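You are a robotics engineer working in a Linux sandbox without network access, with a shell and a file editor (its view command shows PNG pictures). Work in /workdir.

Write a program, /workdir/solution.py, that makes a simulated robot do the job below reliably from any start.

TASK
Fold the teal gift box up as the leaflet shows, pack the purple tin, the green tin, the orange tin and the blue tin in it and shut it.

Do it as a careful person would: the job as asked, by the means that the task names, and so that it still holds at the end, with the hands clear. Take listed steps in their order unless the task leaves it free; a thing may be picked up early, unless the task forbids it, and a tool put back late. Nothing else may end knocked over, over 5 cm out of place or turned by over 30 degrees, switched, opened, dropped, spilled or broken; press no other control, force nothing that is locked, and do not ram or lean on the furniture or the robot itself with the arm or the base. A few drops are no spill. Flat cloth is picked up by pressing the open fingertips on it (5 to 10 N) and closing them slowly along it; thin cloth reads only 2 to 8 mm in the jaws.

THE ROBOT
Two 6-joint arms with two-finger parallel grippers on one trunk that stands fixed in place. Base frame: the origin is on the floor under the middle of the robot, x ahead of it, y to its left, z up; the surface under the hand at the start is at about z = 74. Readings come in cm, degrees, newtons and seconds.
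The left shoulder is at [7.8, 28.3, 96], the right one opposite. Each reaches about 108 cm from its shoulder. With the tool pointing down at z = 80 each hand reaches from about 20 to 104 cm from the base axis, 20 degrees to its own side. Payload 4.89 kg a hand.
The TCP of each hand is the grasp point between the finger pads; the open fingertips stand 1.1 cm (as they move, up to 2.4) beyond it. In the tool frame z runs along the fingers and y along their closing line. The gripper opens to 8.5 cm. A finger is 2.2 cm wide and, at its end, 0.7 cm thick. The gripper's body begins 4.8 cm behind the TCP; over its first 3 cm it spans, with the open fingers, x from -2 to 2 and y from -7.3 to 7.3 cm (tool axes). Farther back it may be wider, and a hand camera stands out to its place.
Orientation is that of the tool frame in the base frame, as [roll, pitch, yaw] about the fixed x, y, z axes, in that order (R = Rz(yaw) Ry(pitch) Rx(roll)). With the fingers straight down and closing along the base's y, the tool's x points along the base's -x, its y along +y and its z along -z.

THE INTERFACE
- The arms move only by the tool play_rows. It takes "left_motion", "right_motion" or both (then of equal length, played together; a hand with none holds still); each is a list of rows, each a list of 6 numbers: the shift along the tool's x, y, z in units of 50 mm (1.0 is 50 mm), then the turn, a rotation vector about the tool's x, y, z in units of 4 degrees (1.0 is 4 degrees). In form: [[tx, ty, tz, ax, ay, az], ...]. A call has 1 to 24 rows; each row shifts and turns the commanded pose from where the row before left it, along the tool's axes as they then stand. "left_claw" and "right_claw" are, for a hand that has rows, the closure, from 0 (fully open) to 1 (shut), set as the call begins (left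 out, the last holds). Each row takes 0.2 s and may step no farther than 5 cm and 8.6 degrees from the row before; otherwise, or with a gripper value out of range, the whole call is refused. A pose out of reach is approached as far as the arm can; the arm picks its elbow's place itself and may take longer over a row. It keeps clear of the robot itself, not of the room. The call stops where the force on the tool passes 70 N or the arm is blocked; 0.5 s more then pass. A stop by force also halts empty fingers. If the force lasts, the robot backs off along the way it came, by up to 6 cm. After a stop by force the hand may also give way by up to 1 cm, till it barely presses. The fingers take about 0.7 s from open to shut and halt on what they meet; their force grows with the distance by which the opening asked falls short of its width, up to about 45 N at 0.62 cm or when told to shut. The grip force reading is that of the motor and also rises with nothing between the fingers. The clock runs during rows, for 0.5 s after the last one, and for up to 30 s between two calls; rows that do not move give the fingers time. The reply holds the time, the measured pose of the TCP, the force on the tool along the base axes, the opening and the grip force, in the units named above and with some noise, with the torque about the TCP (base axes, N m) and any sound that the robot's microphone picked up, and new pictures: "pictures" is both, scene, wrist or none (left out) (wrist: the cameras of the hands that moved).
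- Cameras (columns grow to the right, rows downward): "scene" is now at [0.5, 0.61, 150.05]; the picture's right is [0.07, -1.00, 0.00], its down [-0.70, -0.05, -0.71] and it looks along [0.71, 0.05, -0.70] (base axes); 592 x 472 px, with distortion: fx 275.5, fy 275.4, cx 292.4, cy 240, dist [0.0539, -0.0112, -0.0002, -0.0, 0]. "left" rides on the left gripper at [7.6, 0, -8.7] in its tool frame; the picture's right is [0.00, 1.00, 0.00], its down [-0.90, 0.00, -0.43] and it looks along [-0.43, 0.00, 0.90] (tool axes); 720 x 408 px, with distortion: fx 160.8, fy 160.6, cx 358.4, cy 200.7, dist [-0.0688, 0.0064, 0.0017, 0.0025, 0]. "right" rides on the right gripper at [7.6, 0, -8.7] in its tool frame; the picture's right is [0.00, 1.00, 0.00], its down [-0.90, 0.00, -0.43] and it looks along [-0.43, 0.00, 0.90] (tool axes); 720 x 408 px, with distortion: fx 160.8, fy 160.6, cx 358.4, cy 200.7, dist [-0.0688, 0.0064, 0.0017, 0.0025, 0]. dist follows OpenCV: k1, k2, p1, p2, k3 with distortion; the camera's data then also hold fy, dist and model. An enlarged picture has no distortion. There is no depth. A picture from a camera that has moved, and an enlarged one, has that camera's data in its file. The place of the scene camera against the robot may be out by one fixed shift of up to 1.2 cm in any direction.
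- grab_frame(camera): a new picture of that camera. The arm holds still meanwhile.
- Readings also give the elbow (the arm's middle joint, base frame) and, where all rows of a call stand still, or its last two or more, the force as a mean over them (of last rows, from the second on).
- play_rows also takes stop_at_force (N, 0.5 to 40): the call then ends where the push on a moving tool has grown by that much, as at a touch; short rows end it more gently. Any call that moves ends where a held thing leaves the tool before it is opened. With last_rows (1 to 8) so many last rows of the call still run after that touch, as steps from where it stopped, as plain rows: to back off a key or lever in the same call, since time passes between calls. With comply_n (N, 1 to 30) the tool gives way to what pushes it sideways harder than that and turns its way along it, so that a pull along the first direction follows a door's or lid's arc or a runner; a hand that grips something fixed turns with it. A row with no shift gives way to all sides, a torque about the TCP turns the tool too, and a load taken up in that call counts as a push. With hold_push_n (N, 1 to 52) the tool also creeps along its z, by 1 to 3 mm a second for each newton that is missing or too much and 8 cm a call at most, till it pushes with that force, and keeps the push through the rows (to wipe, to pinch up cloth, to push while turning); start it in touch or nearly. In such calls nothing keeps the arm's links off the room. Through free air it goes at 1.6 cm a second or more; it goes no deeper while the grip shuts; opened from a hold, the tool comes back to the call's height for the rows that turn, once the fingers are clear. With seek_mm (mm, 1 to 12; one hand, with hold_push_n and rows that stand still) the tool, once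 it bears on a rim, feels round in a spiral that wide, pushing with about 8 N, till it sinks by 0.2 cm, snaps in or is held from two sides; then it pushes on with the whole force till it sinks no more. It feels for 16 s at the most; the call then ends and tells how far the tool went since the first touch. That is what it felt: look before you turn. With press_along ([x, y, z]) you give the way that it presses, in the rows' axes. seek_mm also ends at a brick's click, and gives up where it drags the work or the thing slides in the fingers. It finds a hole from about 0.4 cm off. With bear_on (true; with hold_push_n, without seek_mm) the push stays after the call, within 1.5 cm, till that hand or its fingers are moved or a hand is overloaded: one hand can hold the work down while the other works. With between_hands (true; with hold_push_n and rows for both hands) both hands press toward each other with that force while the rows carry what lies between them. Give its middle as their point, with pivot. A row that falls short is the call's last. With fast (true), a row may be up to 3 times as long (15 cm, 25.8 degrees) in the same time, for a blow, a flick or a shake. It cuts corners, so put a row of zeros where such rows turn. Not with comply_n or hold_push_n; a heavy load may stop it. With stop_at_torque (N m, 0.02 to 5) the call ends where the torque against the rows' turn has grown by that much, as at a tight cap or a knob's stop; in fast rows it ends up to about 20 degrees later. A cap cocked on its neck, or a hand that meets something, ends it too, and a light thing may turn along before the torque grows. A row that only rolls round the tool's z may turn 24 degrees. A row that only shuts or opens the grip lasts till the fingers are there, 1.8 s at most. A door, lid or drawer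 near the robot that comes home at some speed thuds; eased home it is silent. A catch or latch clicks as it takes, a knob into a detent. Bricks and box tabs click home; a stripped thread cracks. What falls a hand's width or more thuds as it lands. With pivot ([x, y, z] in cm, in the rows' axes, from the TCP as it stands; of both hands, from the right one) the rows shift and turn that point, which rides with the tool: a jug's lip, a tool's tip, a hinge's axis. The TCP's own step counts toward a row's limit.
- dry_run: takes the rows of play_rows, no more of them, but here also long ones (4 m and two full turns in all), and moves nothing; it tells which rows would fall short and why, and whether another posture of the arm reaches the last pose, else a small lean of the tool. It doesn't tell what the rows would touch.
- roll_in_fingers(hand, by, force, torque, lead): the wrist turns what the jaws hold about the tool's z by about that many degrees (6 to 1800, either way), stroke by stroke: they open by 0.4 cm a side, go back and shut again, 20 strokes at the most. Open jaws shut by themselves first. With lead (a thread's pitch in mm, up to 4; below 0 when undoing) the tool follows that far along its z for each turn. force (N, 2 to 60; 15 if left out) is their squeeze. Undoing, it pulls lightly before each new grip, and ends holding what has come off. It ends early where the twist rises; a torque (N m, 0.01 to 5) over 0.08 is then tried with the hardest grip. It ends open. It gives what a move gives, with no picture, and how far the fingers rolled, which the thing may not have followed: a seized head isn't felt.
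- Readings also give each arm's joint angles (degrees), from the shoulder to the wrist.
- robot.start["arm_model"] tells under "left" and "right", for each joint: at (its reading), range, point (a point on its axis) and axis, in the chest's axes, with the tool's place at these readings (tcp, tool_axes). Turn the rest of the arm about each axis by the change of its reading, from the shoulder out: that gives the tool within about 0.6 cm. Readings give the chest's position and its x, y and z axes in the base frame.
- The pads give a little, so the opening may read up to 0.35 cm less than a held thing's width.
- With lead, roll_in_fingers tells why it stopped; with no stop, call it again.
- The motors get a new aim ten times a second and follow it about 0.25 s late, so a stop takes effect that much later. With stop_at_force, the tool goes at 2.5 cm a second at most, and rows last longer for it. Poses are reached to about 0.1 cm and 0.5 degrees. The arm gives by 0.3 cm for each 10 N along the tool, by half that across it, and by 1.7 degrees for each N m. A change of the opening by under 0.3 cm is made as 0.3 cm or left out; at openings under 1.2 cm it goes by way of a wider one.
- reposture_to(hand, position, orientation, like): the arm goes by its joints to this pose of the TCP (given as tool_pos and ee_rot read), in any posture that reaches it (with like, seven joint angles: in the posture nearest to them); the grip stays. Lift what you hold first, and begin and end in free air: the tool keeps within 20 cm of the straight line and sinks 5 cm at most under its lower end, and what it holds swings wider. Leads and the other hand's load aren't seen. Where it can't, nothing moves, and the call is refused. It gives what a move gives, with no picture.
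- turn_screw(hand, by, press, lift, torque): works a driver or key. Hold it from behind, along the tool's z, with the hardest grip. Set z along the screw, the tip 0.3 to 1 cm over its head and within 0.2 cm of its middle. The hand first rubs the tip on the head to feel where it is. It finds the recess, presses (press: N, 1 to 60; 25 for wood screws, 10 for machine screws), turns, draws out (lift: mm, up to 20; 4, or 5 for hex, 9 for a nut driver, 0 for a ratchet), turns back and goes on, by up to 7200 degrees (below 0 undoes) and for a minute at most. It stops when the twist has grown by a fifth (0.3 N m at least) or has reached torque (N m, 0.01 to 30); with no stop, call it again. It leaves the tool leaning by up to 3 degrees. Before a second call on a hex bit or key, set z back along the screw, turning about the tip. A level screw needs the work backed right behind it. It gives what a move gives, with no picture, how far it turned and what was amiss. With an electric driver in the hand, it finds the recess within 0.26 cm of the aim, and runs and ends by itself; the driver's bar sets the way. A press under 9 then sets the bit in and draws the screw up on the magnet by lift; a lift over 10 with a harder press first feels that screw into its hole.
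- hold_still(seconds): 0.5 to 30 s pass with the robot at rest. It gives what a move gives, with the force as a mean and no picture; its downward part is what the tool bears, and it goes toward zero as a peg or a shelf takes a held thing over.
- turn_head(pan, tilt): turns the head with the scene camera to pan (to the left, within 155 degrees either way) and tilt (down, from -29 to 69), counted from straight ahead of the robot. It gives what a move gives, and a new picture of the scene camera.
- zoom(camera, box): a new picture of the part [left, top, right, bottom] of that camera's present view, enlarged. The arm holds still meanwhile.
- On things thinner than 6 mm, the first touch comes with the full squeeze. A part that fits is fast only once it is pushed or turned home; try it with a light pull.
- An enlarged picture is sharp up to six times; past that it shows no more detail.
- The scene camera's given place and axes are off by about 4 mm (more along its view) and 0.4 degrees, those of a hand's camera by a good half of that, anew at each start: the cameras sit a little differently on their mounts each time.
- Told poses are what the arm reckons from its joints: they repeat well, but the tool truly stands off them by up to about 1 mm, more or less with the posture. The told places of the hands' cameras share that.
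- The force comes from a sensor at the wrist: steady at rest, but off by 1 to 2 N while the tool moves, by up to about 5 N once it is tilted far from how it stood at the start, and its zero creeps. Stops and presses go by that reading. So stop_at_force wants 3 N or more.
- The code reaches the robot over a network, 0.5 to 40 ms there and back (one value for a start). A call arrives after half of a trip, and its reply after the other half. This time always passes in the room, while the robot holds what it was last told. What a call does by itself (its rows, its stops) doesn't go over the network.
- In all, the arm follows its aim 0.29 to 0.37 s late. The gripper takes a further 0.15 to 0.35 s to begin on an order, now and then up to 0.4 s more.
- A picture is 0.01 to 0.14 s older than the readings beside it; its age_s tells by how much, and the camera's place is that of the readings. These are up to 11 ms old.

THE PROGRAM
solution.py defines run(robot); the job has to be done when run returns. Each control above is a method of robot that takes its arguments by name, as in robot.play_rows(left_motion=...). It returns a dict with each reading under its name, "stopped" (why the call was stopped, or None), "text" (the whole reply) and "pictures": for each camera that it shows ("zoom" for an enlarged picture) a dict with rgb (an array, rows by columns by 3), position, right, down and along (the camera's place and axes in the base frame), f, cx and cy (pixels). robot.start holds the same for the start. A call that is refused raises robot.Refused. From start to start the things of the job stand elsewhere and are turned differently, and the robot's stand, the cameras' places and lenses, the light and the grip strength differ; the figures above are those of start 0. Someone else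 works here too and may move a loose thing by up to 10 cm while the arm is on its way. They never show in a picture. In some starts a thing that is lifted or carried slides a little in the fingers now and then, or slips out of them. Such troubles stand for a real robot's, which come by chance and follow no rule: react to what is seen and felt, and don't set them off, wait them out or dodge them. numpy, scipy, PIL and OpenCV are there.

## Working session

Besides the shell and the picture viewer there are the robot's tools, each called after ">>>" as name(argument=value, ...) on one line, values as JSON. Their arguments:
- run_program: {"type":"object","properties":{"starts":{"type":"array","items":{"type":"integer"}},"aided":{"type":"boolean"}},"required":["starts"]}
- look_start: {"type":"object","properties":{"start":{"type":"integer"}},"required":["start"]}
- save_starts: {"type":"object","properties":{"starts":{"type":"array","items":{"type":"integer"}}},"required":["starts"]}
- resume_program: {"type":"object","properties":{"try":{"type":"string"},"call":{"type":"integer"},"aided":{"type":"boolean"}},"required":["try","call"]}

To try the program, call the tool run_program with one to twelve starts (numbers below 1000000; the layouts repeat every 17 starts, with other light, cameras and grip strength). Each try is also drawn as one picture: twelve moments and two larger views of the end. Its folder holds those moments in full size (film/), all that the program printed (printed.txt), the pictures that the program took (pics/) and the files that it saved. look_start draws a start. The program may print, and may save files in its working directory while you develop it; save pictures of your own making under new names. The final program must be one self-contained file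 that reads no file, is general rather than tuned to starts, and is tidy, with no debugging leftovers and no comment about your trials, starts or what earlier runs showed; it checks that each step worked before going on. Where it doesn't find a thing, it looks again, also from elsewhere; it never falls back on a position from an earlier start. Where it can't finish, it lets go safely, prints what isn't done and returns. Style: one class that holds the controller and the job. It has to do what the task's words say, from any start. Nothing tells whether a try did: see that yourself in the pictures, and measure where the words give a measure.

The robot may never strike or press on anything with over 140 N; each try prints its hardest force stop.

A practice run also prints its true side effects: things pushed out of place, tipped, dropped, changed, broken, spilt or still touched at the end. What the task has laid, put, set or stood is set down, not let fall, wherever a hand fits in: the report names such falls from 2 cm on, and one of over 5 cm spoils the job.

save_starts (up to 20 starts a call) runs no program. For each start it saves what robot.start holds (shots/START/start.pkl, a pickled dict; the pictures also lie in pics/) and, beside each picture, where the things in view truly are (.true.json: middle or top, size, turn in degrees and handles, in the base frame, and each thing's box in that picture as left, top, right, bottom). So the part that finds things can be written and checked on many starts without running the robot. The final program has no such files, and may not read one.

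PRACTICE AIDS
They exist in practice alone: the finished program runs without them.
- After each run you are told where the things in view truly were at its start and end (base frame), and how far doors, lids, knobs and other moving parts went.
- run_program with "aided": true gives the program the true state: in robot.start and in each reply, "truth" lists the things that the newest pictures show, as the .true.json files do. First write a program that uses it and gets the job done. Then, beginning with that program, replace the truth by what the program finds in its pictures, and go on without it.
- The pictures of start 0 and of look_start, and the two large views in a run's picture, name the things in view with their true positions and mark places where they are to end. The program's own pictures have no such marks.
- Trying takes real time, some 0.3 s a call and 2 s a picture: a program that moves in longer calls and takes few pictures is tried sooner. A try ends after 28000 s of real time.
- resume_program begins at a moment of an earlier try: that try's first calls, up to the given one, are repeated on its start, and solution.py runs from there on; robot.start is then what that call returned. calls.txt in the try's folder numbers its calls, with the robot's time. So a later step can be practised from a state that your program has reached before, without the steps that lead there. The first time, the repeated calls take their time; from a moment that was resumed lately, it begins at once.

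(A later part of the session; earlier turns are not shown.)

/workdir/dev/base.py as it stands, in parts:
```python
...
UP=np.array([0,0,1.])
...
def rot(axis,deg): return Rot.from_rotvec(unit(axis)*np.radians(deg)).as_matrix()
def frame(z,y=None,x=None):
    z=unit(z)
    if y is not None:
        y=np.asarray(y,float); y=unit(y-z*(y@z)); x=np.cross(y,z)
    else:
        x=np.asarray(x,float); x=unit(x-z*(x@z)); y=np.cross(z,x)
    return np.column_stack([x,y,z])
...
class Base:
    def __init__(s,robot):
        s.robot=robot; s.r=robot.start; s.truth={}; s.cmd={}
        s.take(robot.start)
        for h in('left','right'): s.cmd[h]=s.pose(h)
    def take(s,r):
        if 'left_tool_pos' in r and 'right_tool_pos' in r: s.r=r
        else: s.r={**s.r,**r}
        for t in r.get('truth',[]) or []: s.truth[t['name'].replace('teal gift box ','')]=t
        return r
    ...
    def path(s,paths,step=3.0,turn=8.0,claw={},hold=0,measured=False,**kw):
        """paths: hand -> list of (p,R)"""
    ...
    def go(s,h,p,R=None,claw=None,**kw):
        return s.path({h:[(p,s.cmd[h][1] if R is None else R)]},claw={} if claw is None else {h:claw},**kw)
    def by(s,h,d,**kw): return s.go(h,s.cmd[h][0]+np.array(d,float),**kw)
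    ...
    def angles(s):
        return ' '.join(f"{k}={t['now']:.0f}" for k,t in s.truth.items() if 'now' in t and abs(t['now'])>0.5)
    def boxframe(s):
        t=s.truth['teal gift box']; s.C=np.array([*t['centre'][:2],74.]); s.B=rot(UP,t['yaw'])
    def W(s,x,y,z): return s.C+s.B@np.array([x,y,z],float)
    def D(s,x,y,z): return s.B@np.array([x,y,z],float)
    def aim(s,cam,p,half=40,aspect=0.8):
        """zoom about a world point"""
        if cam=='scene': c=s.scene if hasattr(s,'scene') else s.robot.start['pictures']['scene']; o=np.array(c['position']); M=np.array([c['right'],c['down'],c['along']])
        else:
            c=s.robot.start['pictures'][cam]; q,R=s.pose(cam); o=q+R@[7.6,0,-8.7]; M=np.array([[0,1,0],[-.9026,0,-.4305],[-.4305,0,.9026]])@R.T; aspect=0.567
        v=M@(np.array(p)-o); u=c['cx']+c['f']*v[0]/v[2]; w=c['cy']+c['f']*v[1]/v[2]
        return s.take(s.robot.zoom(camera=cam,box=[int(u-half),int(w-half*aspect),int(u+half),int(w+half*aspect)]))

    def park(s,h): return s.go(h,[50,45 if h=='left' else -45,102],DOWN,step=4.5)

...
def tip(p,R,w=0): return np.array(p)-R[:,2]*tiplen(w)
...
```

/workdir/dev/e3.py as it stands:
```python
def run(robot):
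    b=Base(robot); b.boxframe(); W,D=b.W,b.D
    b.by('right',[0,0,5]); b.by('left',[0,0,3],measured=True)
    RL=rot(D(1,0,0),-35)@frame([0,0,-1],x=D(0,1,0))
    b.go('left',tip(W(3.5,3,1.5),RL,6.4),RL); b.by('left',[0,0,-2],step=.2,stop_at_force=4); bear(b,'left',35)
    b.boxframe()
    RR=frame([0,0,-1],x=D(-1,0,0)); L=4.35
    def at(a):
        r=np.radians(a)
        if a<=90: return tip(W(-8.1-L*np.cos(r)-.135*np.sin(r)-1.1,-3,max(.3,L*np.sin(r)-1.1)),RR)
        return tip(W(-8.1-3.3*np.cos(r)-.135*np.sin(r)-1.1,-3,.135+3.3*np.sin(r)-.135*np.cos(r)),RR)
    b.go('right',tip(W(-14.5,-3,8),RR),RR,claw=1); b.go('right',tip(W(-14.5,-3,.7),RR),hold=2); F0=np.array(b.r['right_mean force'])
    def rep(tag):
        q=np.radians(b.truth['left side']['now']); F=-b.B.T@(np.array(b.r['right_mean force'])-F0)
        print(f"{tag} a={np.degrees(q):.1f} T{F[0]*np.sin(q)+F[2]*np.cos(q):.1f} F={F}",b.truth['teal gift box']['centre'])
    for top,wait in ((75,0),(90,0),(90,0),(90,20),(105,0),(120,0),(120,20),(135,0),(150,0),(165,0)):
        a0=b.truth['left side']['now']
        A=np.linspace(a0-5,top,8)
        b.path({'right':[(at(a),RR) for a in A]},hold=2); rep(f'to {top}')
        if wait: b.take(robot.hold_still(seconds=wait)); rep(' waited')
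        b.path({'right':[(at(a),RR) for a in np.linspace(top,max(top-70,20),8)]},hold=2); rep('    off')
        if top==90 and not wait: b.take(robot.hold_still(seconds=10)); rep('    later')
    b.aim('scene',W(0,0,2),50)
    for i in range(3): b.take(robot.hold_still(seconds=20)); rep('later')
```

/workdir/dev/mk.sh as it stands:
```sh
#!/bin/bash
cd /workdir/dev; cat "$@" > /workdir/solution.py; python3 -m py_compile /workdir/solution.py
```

```bash
cd /workdir
cd dev; python3 - <<'EOF'
s=open('base.py').read()
s=s.replace("s.take(robot.start)\n","s.take(robot.start)\n        s.cams={c:s.robot.start['pictures'].get(c) or s.robot.grab_frame(camera=c)['pictures'][c] for c in ('scene','left','right')}\n")
s=s.replace("c=s.scene if hasattr(s,'scene') else s.robot.start['pictures']['scene'];","c=s.cams['scene'];").replace("c=s.robot.start['pictures'][cam];","c=s.cams[cam];")
open('base.py','w').write(s)
s=open('e3.py').read()
i=s.index("    for top,wait in")
s=s[:i]+'''    for top,wait in ((124,0),(124,10),(124,10),(124,20),(124,30),(124,60),(124,120)):
        a0=b.truth['left side']['now']
        A=np.linspace(a0-5,top,8)
        b.path({'right':[(at(a),RR) for a in A]},hold=2); rep(f'to {top}')
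        while wait>0: b.take(robot.hold_still(seconds=min(wait,30))); wait-=30; rep(' waited')
        b.path({'right':[(at(a),RR) for a in np.linspace(top,max(top-75,20),8)]},hold=2); rep('    off'); print(b.r['clock'],b.angles())
    for i in range(4): b.take(robot.hold_still(seconds=30)); rep('later')
'''
open('e3.py','w').write(s)
EOF
./mk.sh base.py e3.py
```

```text
(no output)
```

>>> resume_program(try="013_start3", call=93, aided=true)

```text
start 3: the program ran to its end; ended at 553 s after 38 calls; force stops 0; side effects: wj box is still touched; picture: runs/015_start3/film.png
truly, at the start (base frame, cm): teal gift box middle [71.8, -8.5, 74.1], turned -13.0 degrees; purple tin middle [61.8, -35.0, 75.1], turned 94.0 degrees; teal gift box inside top [71.8, -8.3, 74.3], turned -13.0 degrees; green tin middle [78.5, 32.1, 75.1], turned -63.0 degrees; orange tin middle [86.6, -34.6, 75.1], turned -85.0 degrees; blue tin middle [89.0, 24.0, 75.1], turned -32.0 degrees; teal gift box left lid wing middle [67.7, 14.5, 74.1], turned to 0.0 degrees (shut 90.0, open 0.0); teal gift box lid flap middle [79.0, 21.6, 74.1], turned to 0.0 degrees (shut 90.0, open 0.0); teal gift box lid middle [76.7, 12.1, 74.1], turned to 0.0 degrees (shut 90.0, open 0.0); teal gift box left front ear middle [59.2, -16.8, 74.1], turned to -0.0 degrees (shut 90.0, open 0.0); teal gift box inner wall middle [68.1, -23.8, 74.1], turned to 0.0 degrees (shut 90.0, open 0.0); teal gift box wall top middle [68.7, -21.4, 74.1], turned to -0.0 degrees (shut 90.0, open 0.0); teal gift box front wall middle [69.3, -19.0, 74.1], turned to -0.0 degrees (shut 90.0, open 0.0); teal gift box left back ear middle [64.3, 4.4, 74.1], turned to 0.0 degrees (shut 90.0, open 0.0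); teal gift box right lid wing middle [85.9, 10.2, 74.1], turned to 0.0 degrees (shut 90.0, open 0.0); teal gift box back wall middle [74.3, 2.0, 74.1], turned to -0.0 degrees (shut 90.0, open 0.0)
truly, at the end (base frame, cm): teal gift box middle [73.1, -8.6, 74.1], turned -12.0 degrees; purple tin middle [61.8, -35.0, 75.1], turned 94.0 degrees; teal gift box inside top [73.2, -8.4, 74.3], turned -12.0 degrees; green tin middle [78.5, 32.1, 75.1], turned -63.0 degrees; blue tin middle [89.0, 24.0, 75.1], turned -32.0 degrees; teal gift box left side middle [64.5, -6.8, 76.2], turned to 72.1 degrees (shut 90.0, open 0.0); teal gift box back wall middle [75.4, 2.0, 74.2], turned to 0.4 degrees (shut 90.0, open 0.0); teal gift box right side middle [83.2, -10.7, 74.2], turned to 0.3 degrees (shut 90.0, open 0.0); teal gift box left front ear middle [62.3, -17.6, 76.2], turned to -0.0 degrees (shut 90.0, open 0.0); teal gift box right back ear middle [85.4, -0.1, 74.2], turned to 0.5 degrees (shut 90.0, open 0.0); teal gift box left back ear middle [66.7, 3.8, 76.2], turned to 0.1 degrees (shut 90.0, open 0.0); teal gift box front wall middle [70.9, -19.2, 74.2], turned to 0.1 degrees (shut 90.0, open 0.0); teal gift box wall top middle [70.4, -21.6, 74.2], turned to -0.0 degrees (shut 90.0, open 0.0); teal gift box lid middle [77.5, 12.1, 74.2], turned to -0.4 degrees (shut 90.0, open 0.0); teal gift box right lid wing middle [86.7, 10.5, 74.2], turned to -0.0 degrees (shut 90.0, open 0.0); teal gift box inner wall middle [69.9, -24.0, 74.2], turned to -0.0 degrees (shut 90.0, open 0.0)
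truly, parts that move: teal gift box left lid wing turns from 90 (shut) to 0 (open) degrees: 0 at the start, 0 to 0 on the way, -0 at the end; teal gift box lid flap turns from 90 (shut) to 0 (open) degrees: 0 at the start, 0 to 0 on the way, 0 at the end; teal gift box lid turns from 90 (shut) to 0 (open) degrees: 0 at the start, -0.5 to 0 on the way, -0.4 at the end; teal gift box left front ear turns from 90 (shut) to 0 (open) degrees: -0 at the start, -0 to -0 on the way, -0 at the end; teal gift box inner wall turns from 90 (shut) to 0 (open) degrees: 0 at the start, 0 to 0 on the way, -0 at the end; teal gift box wall top turns from 90 (shut) to 0 (open) degrees: -0 at the start, -0 to -0 on the way, -0 at the end; teal gift box front wall turns from 90 (shut) to 0 (open) degrees: -0 at the start, -0 to 0.2 on the way, 0.1 at the end; teal gift box left back ear turns from 90 (shut) to 0 (open) degrees: 0 at the start, 0 to 0.1 on the way, 0.1 at the end
  stopped: stopped in row 1 (left hand): the held thing left the tool; the commanded pose is now the measured one
to 124 a=121.6 T4.8 F=[ 4.95  0.05 -1.05] [72.6, -8.5, 74.1]
    off a=62.6 T-0.1 F=[-0.08  0.66 -0.08] [72.6, -8.5, 74.1]
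144.3 left side=63
to 124 a=122.2 T4.6 F=[ 4.93  0.21 -0.80] [72.6, -8.5, 74.1]
 waited a=122.3 T4.1 F=[ 4.34  0.40 -0.83] [72.7, -8.5, 74.1]
    off a=72.2 T-0.3 F=[-0.24  0.10 -0.36] [72.7, -8.5, 74.1]
160.1 left side=72
to 124 a=122.0 T4.2 F=[ 4.21  0.43 -1.16] [72.7, -8.5, 74.1]
 waited a=122.0 T3.9 F=[ 4.01  0.55 -0.85] [72.7, -8.5, 74.1]
    off a=72.2 T0.2 F=[ 0.24  0.39 -0.14] [72.7, -8.5, 74.1]
175.9 left side=72
to 124 a=121.6 T4.3 F=[ 4.65  0.43 -0.63] [72.7, -8.5, 74.1]
 waited a=121.4 T3.8 F=[ 4.21  0.45 -0.44] [72.8, -8.5, 74.1]
    off a=72.2 T0.0 F=[-0.01  0.09  0.04] [72.8, -8.5, 74.1]
201.7 left side=72
to 124 a=121.3 T4.2 F=[ 3.47  0.68 -2.48] [72.8, -8.5, 74.1]
 waited a=120.8 T3.8 F=[ 2.73  1.09 -2.80] [72.8, -8.5, 74.1]
    off a=72.2 T-0.3 F=[-0.29  0.34 -0.23] [72.8, -8.5, 74.1]
237.5 left side=72
to 124 a=120.7 T4.1 F=[ 3.50 -0.17 -2.06] [72.8, -8.5, 74.1]
 waited a=120.2 T3.6 F=[ 2.93 -0.35 -2.18] [72.9, -8.5, 74.1]
 waited a=119.6 T3.4 F=[ 2.47 -0.21 -2.63] [72.9, -8.6, 74.1]
    off a=72.2 T0.0 F=[-0.01  0.33  0.04] [72.9, -8.6, 74.1]
303.9 left side=72
to 124 a=119.6 T3.9 F=[ 2.98  0.97 -2.58] [72.9, -8.6, 74.1]
 waited a=119.2 T3.4 F=[ 2.41  0.89 -2.56] [73.0, -8.5, 74.1]
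 waited a=118.5 T3.2 F=[ 2.21  0.49 -2.68] [73.0, -8.6, 74.1]
 waited a=117.9 T3.2 F=[ 2.17  0.35 -2.73] [73.0, -8.6, 74.1]
 waited a=117.3 T3.2 F=[ 2.20  0.29 -2.66] [73.1, -8.6, 74.1]
    off a=72.2 T-0.0 F=[ 0.15  0.28 -0.48] [73.1, -8.6, 74.1]
431.2 left side=72
later a=72.2 T-0.2 F=[-0.03  0.17 -0.59] [73.1, -8.6, 74.1]
later a=72.1 T-0.1 F=[ 0.03  0.17 -0.54] [73.1, -8.6, 74.1]
later a=72.1 T-0.2 F=[ 0.02  0.13 -0.64] [73.1, -8.6, 74.1]
later a=72.1 T-0.2 F=[ 0.03  0.09 -0.70] [73.1, -8.6, 74.1]
```

```bash
cd /workdir
python3 - <<'EOF'
import pickle,numpy as np,cv2
outs=[]
for s in range(17):
    st=pickle.load(open(f'shots/{s}/start.pkl','rb')); c=st['pictures']['scene']
    if s==0: print({k:v for k,v in c.items() if k!='rgb'})
    xs=np.arange(130,35,-.3); ys=np.arange(65,-65,-.3)
    Y,X=np.meshgrid(ys,xs); P=np.stack([X,Y,0*X+74],-1)
    v=(P-c['position'])@np.array([c['right'],c['down'],c['along']]).T
    a=v[...,0]/v[...,2];b=v[...,1]/v[...,2];r2=a*a+b*b;k=c['dist'];g=1+k[0]*r2+k[1]*r2*r2
    im=cv2.remap(c['rgb'],(c['cx']+c['f']*a*g).astype('f4'),(c['cy']+c['fy']*b*g).astype('f4'),cv2.INTER_LINEAR)[...,::-1].copy()
    for x in (50,70,90,110): cv2.line(im,(0,int((130-x)/.3)),(440,int((130-x)/.3)),(0,200,255),1); cv2.putText(im,str(x),(0,int((130-x)/.3)),0,.4,(0,255,255))
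    cv2.line(im,(216,0),(216,400),(0,200,255),1); cv2.putText(im,str(s),(5,20),0,.7,(0,255,255),2)
    outs.append(im)
outs+= [outs[0]*0]*3
cv2.imwrite('pics/tops.png',np.vstack([np.hstack(outs[i:i+4]) for i in range(0,20,4)]))
EOF
```

```text
{'position': array([  0.5 ,   0.61, 150.05]), 'right': array([ 0.0665, -0.9978,  0.    ]), 'down': array([-0.6992, -0.0466, -0.7134]), 'along': array([ 0.7118,  0.0474, -0.7008]), 'f': 275.5, 'cx': 292.4, 'cy': 240.0, 'fy': 275.4, 'dist': array([ 0.0539, -0.0112, -0.0002, -0.    ,  0.    ]), 'model': 'radial', 'age_s': 0.017}
```

View /workdir/pics/tops.png

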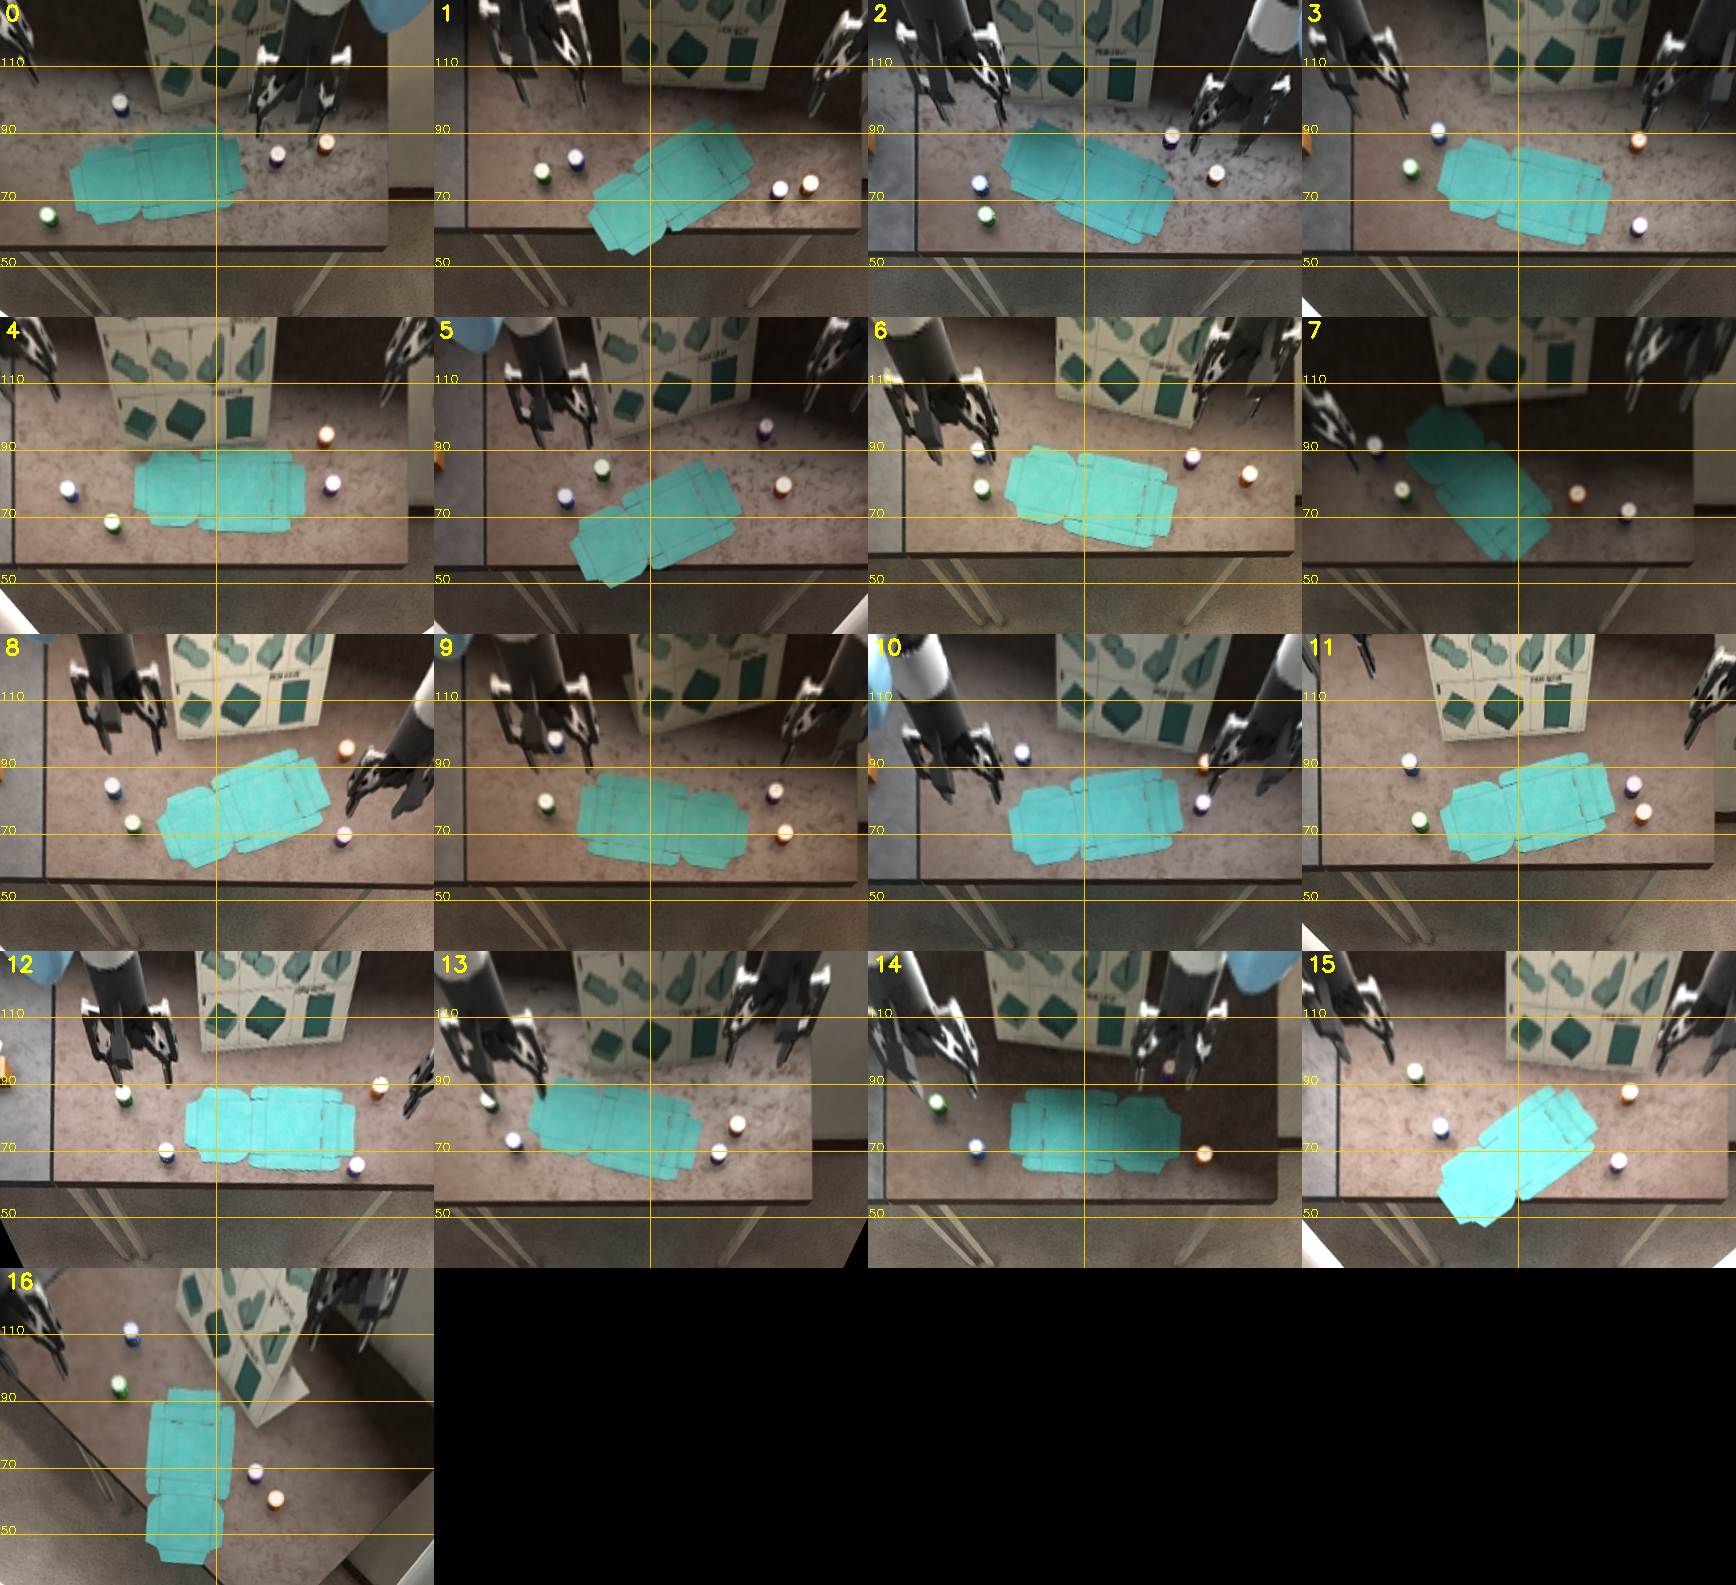

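```bash
cd /workdir
cd dev; cat > e4.py <<'EOF'
def run(robot):
    b=Base(robot); b.boxframe(); W,D=b.W,b.D
    R=frame([0,0,-1],x=D(-1,0,0))
    b.park('left')
    for depth in (.15,.4):
        b.boxframe();R=frame([0,0,-1],x=D(-1,0,0))
        b.go('right',tip(W(0,4,3),R,8.53),R,claw=0); b.go('right',tip(W(0,4,.27-depth),R,8.53),step=.8,hold=2); b.rep('press','right')
        b.by('right',D(3,0,0),step=.5); b.rep('drag','right')
        b.go('right',b.cmd['right'][0],rot(UP,12)@R,turn=3); b.rep('turn','right')
        b.by('right',[0,0,3])
    b.boxframe()
    RL=rot(D(1,0,0),-15)@frame([0,0,-1],x=D(-1,0,0)); RR=rot(D(1,0,0),15)@frame([0,0,-1],x=D(-1,0,0))
    def P(zz): return {'left':[(tip(W(0,22,zz),RL),RL)],'right':[(tip(W(0,-4,zz),RR),RR)]}
    b.path(P(6),claw={'left':1,'right':1}); b.path(P(1.2)); b.path(P(.45-.25),step=.5,hold=2); b.rep('two','left'); b.rep('two','right')
    pts={'left':[],'right':[]}
    C0=b.C.copy();B0=b.B.copy()
    for i in range(1,11):
        b.C=C0+np.array([-4,5,0])*i/10; b.B=rot(UP,2*i)@B0
        for h,v in P(.2).items(): pts[h]+=v
    b.path(pts); b.rep('moved','left'); b.rep('moved','right'); print('want',b.C,np.degrees(np.arctan2(b.B[1,0],b.B[0,0])))
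    b.path(P(8))
EOF
./mk.sh base.py e4.py
```

```text
(no output)
```

>>> run_program(starts=[2], aided=true)

```text
start 2: the program ran to its end; ended at 29 s after 16 calls; force stops 0; side effects: none; picture: runs/016_start2/film.png
truly, at the start (base frame, cm): teal gift box middle [74.0, -7.3, 74.1], turned -22.0 degrees; purple tin middle [88.2, -24.9, 75.1], turned -138.0 degrees; teal gift box inside top [74.0, -7.1, 74.3], turned -22.0 degrees; green tin middle [65.0, 29.0, 75.1], turned 8.0 degrees; orange tin middle [77.4, -37.9, 75.1], turned -88.0 degrees; blue tin middle [74.0, 30.8, 75.1], turned 146.0 degrees; teal gift box inner wall middle [68.0, -21.9, 74.1], turned to 0.0 degrees (shut 90.0, open 0.0); teal gift box wall top middle [68.9, -19.6, 74.1], turned to 0.0 degrees (shut 90.0, open 0.0); teal gift box left front ear middle [60.3, -13.6, 74.1], turned to -0.0 degrees (shut 90.0, open 0.0); teal gift box front wall middle [69.9, -17.3, 74.1], turned to -0.0 degrees (shut 90.0, open 0.0); teal gift box right front ear middle [79.3, -21.4, 74.1], turned to -0.0 degrees (shut 90.0, open 0.0); teal gift box left side middle [64.4, -3.4, 74.1], turned to 0.0 degrees (shut 90.0, open 0.0); teal gift box left lid wing middle [73.4, 16.1, 74.1], turned to 0.0 degrees (shut 90.0, open 0.0); teal gift box left back ear middle [68.5, 6.6, 74.1], turned to 0.0 degrees (shut 90.0, open 0.0); teal gift box right side middle [83.5, -11.2, 74.1], turned to 0.0 degrees (shut 90.0, open 0.0); teal gift box lid middle [81.9, 12.3, 74.1], turned to 0.0 degrees (shut 90.0, open 0.0)
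truly, at the end (base frame, cm): teal gift box middle [75.5, -5.1, 74.2], turned -14.0 degrees; purple tin middle [88.2, -24.9, 75.1], turned -138.0 degrees; teal gift box inside top [75.5, -5.0, 74.3], turned -14.0 degrees; green tin middle [65.0, 29.0, 75.1], turned 8.0 degrees; orange tin middle [77.4, -37.9, 75.1], turned -88.0 degrees; blue tin middle [74.0, 30.8, 75.1], turned 146.0 degrees; teal gift box left lid wing middle [71.4, 17.9, 74.2], turned to 0.4 degrees (shut 90.0, open 0.0); teal gift box lid middle [80.5, 15.4, 74.1], turned to 0.0 degrees (shut 90.0, open 0.0); teal gift box front wall middle [72.9, -15.6, 74.2], turned to 0.0 degrees (shut 90.0, open 0.0); teal gift box wall top middle [72.3, -18.1, 74.2], turned to -0.0 degrees (shut 90.0, open 0.0); teal gift box lid flap middle [82.8, 25.0, 74.2], turned to 0.2 degrees (shut 90.0, open 0.0); teal gift box left side middle [65.5, -2.7, 74.2], turned to 0.3 degrees (shut 90.0, open 0.0); teal gift box left front ear middle [62.9, -13.4, 74.2], turned to 0.0 degrees (shut 90.0, open 0.0); teal gift box right side middle [85.5, -7.6, 74.2], turned to 0.1 degrees (shut 90.0, open 0.0); teal gift box inner wall middle [71.8, -20.4, 74.2], turned to -0.0 degrees (shut 90.0, open 0.0); teal gift box left back ear middle [68.0, 7.8, 74.2], turned to 0.2 degrees (shut 90.0, open 0.0)
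truly, parts that move: teal gift box inner wall turns from 90 (shut) to 0 (open) degrees: 0 at the start, 0 to 0 on the way, -0 at the end; teal gift box wall top turns from 90 (shut) to 0 (open) degrees: 0 at the start, 0 to 0 on the way, -0 at the end; teal gift box left front ear turns from 90 (shut) to 0 (open) degrees: -0 at the start, -0 to -0 on the way, 0 at the end; teal gift box front wall turns from 90 (shut) to 0 (open) degrees: -0 at the start, -0 to -0 on the way, 0 at the end; teal gift box right front ear turns from 90 (shut) to 0 (open) degrees: -0 at the start, -0 to -0 on the way, 0 at the end; teal gift box left side turns from 90 (shut) to 0 (open) degrees: 0 at the start, 0 to 0.3 on the way, 0.3 at the end; teal gift box left lid wing turns from 90 (shut) to 0 (open) degrees: 0 at the start, 0 to 0.4 on the way, 0.4 at the end; teal gift box left back ear turns from 90 (shut) to 0 (open) degrees: 0 at the start, 0 to 0.2 on the way, 0.2 at the end
press t=7 r tip=[-0.05  4.04  0.25] F=[-0.83 -0.48  3.33] w=8.57 oF=[-0.17  0.15  0.20] |  [74.0, -7.3, 74.1] -22.0 0
drag t=9 r tip=[2.95 3.96 0.26] F=[-2.10  0.12  5.40] w=8.53 oF=[-0.30  0.20  0.70] |  [75.9, -8.0, 74.1] -23.0 0
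turn t=10 r tip=[3.02 3.99 0.30] F=[ 0.91 -1.46  5.30] w=8.57 oF=[-0.15  0.37  0.50] |  [75.9, -8.0, 74.1] -23.0 0
press t=14 r tip=[-0.04  4.00  0.25] F=[-1.73 -1.79  7.27] w=8.57 oF=[0.46 0.20 0.50] |  [75.9, -8.0, 74.1] -23.0 0
drag t=16 r tip=[2.87 4.00 0.19] F=[-4.04 -0.20  8.50] w=8.68 oF=[0.08 0.58 0.20] |  [78.1, -9.0, 74.1] -23.0 0
turn t=18 r tip=[3.08 3.99 0.21] F=[0.24 0.21 6.70] w=8.64 oF=[0.46 0.20 0.20] |  [78.1, -9.0, 74.1] -23.0 0
  stopped: stopped in row 1 (right hand): the held thing left the tool; the commanded pose is now the measured one
two t=25 l tip=[-0.02 21.91  0.31] F=[-0.37 -0.03  4.12] w=0.0 oF=[-1.30 -0.01  3.00] |  [78.1, -9.0, 74.1] -23.0 0
two t=25 r tip=[-0.01 -3.99  0.40] F=[-1.17  0.18  2.65] w=0.0 oF=[-0.04  0.09  4.50] |  [78.1, -9.0, 74.1] -23.0 0
moved t=28 l tip=[-0.01 21.91  0.31] F=[ 2.63 -0.56  5.20] w=0.0 oF=[ 0.73 -2.47  4.90] |  [75.5, -5.1, 74.1] -14.0 0
moved t=28 r tip=[-0.04 -4.10  0.37] F=[ 0.73 -2.47  4.90] w=0.0 oF=[ 2.63 -0.56  5.20] |  [75.5, -5.1, 74.1] -14.0 0
want [74.10 -4.00 74.00] -3.0000000000000044
```

```bash
cd /workdir && ls dev && cat dev/base.py
```

```text
base.py
e1.py
e2.py
e3.py
e4.py
kin.py
m.py
mk.sh
import numpy as np, pickle, cv2, time
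from scipy.spatial.transform import Rotation as Rot
np.set_printoptions(precision=2,floatmode='fixed', suppress=True, linewidth=200)
UP=np.array([0,0,1.])
def unit(v):
    v=np.asarray(v,float); return v/np.linalg.norm(v)
def rot(axis,deg): return Rot.from_rotvec(unit(axis)*np.radians(deg)).as_matrix()
def frame(z,y=None,x=None):
    z=unit(z)
    if y is not None:
        y=np.asarray(y,float); y=unit(y-z*(y@z)); x=np.cross(y,z)
    else:
        x=np.asarray(x,float); x=unit(x-z*(x@z)); y=np.cross(z,x)
    return np.column_stack([x,y,z])
DOWN=frame([0,0,-1],[0,1,0])
class Base:
    def __init__(s,robot):
        s.robot=robot; s.r=robot.start; s.truth={}; s.cmd={}
        s.take(robot.start)
        s.cams={c:s.robot.start['pictures'].get(c) or s.robot.grab_frame(camera=c)['pictures'][c] for c in ('scene','left','right')}
        for h in('left','right'): s.cmd[h]=s.pose(h)
    def take(s,r):
        if 'left_tool_pos' in r and 'right_tool_pos' in r: s.r=r
        else: s.r={**s.r,**r}
        for t in r.get('truth',[]) or []: s.truth[t['name'].replace('teal gift box ','')]=t
        return r
    def pose(s,h):
        return np.array(s.r[h+'_tool_pos'],float), Rot.from_euler('xyz',s.r[h+'_ee_rot'],degrees=True).as_matrix()
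    def force(s,h): return np.array(s.r[h+'_ft_force'],float)
    def rows(s,a,b,n):
        (p0,R0),(p1,R1)=a,b
        w=Rot.from_matrix(R0.T@R1).as_rotvec()/n
        out=[];R=R0
        for i in range(n):
            out.append([*map(float,R.T@(p1-p0)/n/5),*map(float,np.degrees(w)/4)])
            R=R@Rot.from_rotvec(w).as_matrix()
        return out
    def path(s,paths,step=3.0,turn=8.0,claw={},hold=0,measured=False,**kw):
        """paths: hand -> list of (p,R)"""
        cur={h:(s.pose(h) if measured else s.cmd[h]) for h in paths}
        rows={h:[] for h in paths}
        N=max(len(v) for v in paths.values())
        for i in range(N):
            nxt={h:(np.array(v[min(i,len(v)-1)][0],float),v[min(i,len(v)-1)][1]) for h,v in paths.items()}
            n=1
            for h in paths:
                d=np.linalg.norm(nxt[h][0]-cur[h][0]); a=np.degrees(Rot.from_matrix(cur[h][1].T@nxt[h][1]).magnitude())
                n=max(n,int(np.ceil(d/step-1e-6)),int(np.ceil(a/turn-1e-6)))
            for h in paths: rows[h]+=s.rows(cur[h],nxt[h],n)
            cur=nxt
        for h in paths: rows[h]+=[[0.]*6]*hold
        T=len(rows[h]); pics=kw.pop('pictures',None)
        for i in range(0,T,24):
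            a={h+'_motion':rows[h][i:i+24] for h in paths}
            a.update({h+'_claw':float(c) for h,c in claw.items()})
            if pics and i+24>=T: a['pictures']=pics
            r=s.take(s.robot.play_rows(**a,**kw))
            if r['stopped']:
                if 'as much as was asked' not in r['stopped']: print('  stopped:',r['stopped'])
                for h in paths: s.cmd[h]=s.pose(h)
                return r
            if 'out of reach' in r['text']:
                print('  short:',[l for l in r['text'].split('\n') if 'out of reach' in l])
                for h in paths: s.cmd[h]=s.pose(h)
                return r
        for h in paths: s.cmd[h]=cur[h]
        return r
    def go(s,h,p,R=None,claw=None,**kw):
        return s.path({h:[(p,s.cmd[h][1] if R is None else R)]},claw={} if claw is None else {h:claw},**kw)
    def by(s,h,d,**kw): return s.go(h,s.cmd[h][0]+np.array(d,float),**kw)
    def say(s,tag,*hs):
        for h in hs or('left','right'):
            print(f"{tag} t={s.r['clock']:.0f} {h[0]} p={s.pose(h)[0]} cmd={s.cmd[h][0]} F={s.force(h)} w={s.r[h+'_width']} g={s.r[h+'_finger_force']}")
    def angles(s):
        return ' '.join(f"{k}={t['now']:.0f}" for k,t in s.truth.items() if 'now' in t and abs(t['now'])>0.5)
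    def boxframe(s):
        t=s.truth['teal gift box']; s.C=np.array([*t['centre'][:2],74.]); s.B=rot(UP,t['yaw'])
    def W(s,x,y,z): return s.C+s.B@np.array([x,y,z],float)
    def D(s,x,y,z): return s.B@np.array([x,y,z],float)
    def aim(s,cam,p,half=40,aspect=0.8):
        """zoom about a world point"""
        if cam=='scene': c=s.cams['scene']; o=np.array(c['position']); M=np.array([c['right'],c['down'],c['along']])
        else:
            c=s.cams[cam]; q,R=s.pose(cam); o=q+R@[7.6,0,-8.7]; M=np.array([[0,1,0],[-.9026,0,-.4305],[-.4305,0,.9026]])@R.T; aspect=0.567
        v=M@(np.array(p)-o); u=c['cx']+c['f']*v[0]/v[2]; w=c['cy']+c['f']*v[1]/v[2]
        return s.take(s.robot.zoom(camera=cam,box=[int(u-half),int(w-half*aspect),int(u+half),int(w+half*aspect)]))

    def park(s,h): return s.go(h,[50,45 if h=='left' else -45,102],DOWN,step=4.5)

    def boxpose(s):
        t=s.truth['teal gift box']; return f"{t['centre']} {t['yaw']} {t['tilt']}"
    def rep(s,tag,h):
        print(f"{tag} t={s.r['clock']:.0f} {h[0]} tip={s.B.T@(s.pose(h)[0]+s.pose(h)[1][:,2]*tiplen(s.r[h+'_width'])-s.C)} F={s.B.T@np.array(s.r.get(h+'_mean force',s.force(h)))} w={s.r[h+'_width']} oF={s.B.T@s.force('left' if h=='right' else 'right')} | {s.angles()} {s.boxpose()}")
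def tiplen(w): return float(np.interp(w,[0,2.12,4.23,6.44,8.53],[2.36,2.38,2.19,1.77,1.1]))
def tip(p,R,w=0): return np.array(p)-R[:,2]*tiplen(w)
def bear(b,h,n,rows=6):
    R=b.cmd[h][1]
    r=b.take(b.robot.play_rows(**{h+'_motion':[[0]*6]*rows},hold_push_n=n,bear_on=True,press_along=list(map(float,R.T@[0,0,-1]))))
    return r
```

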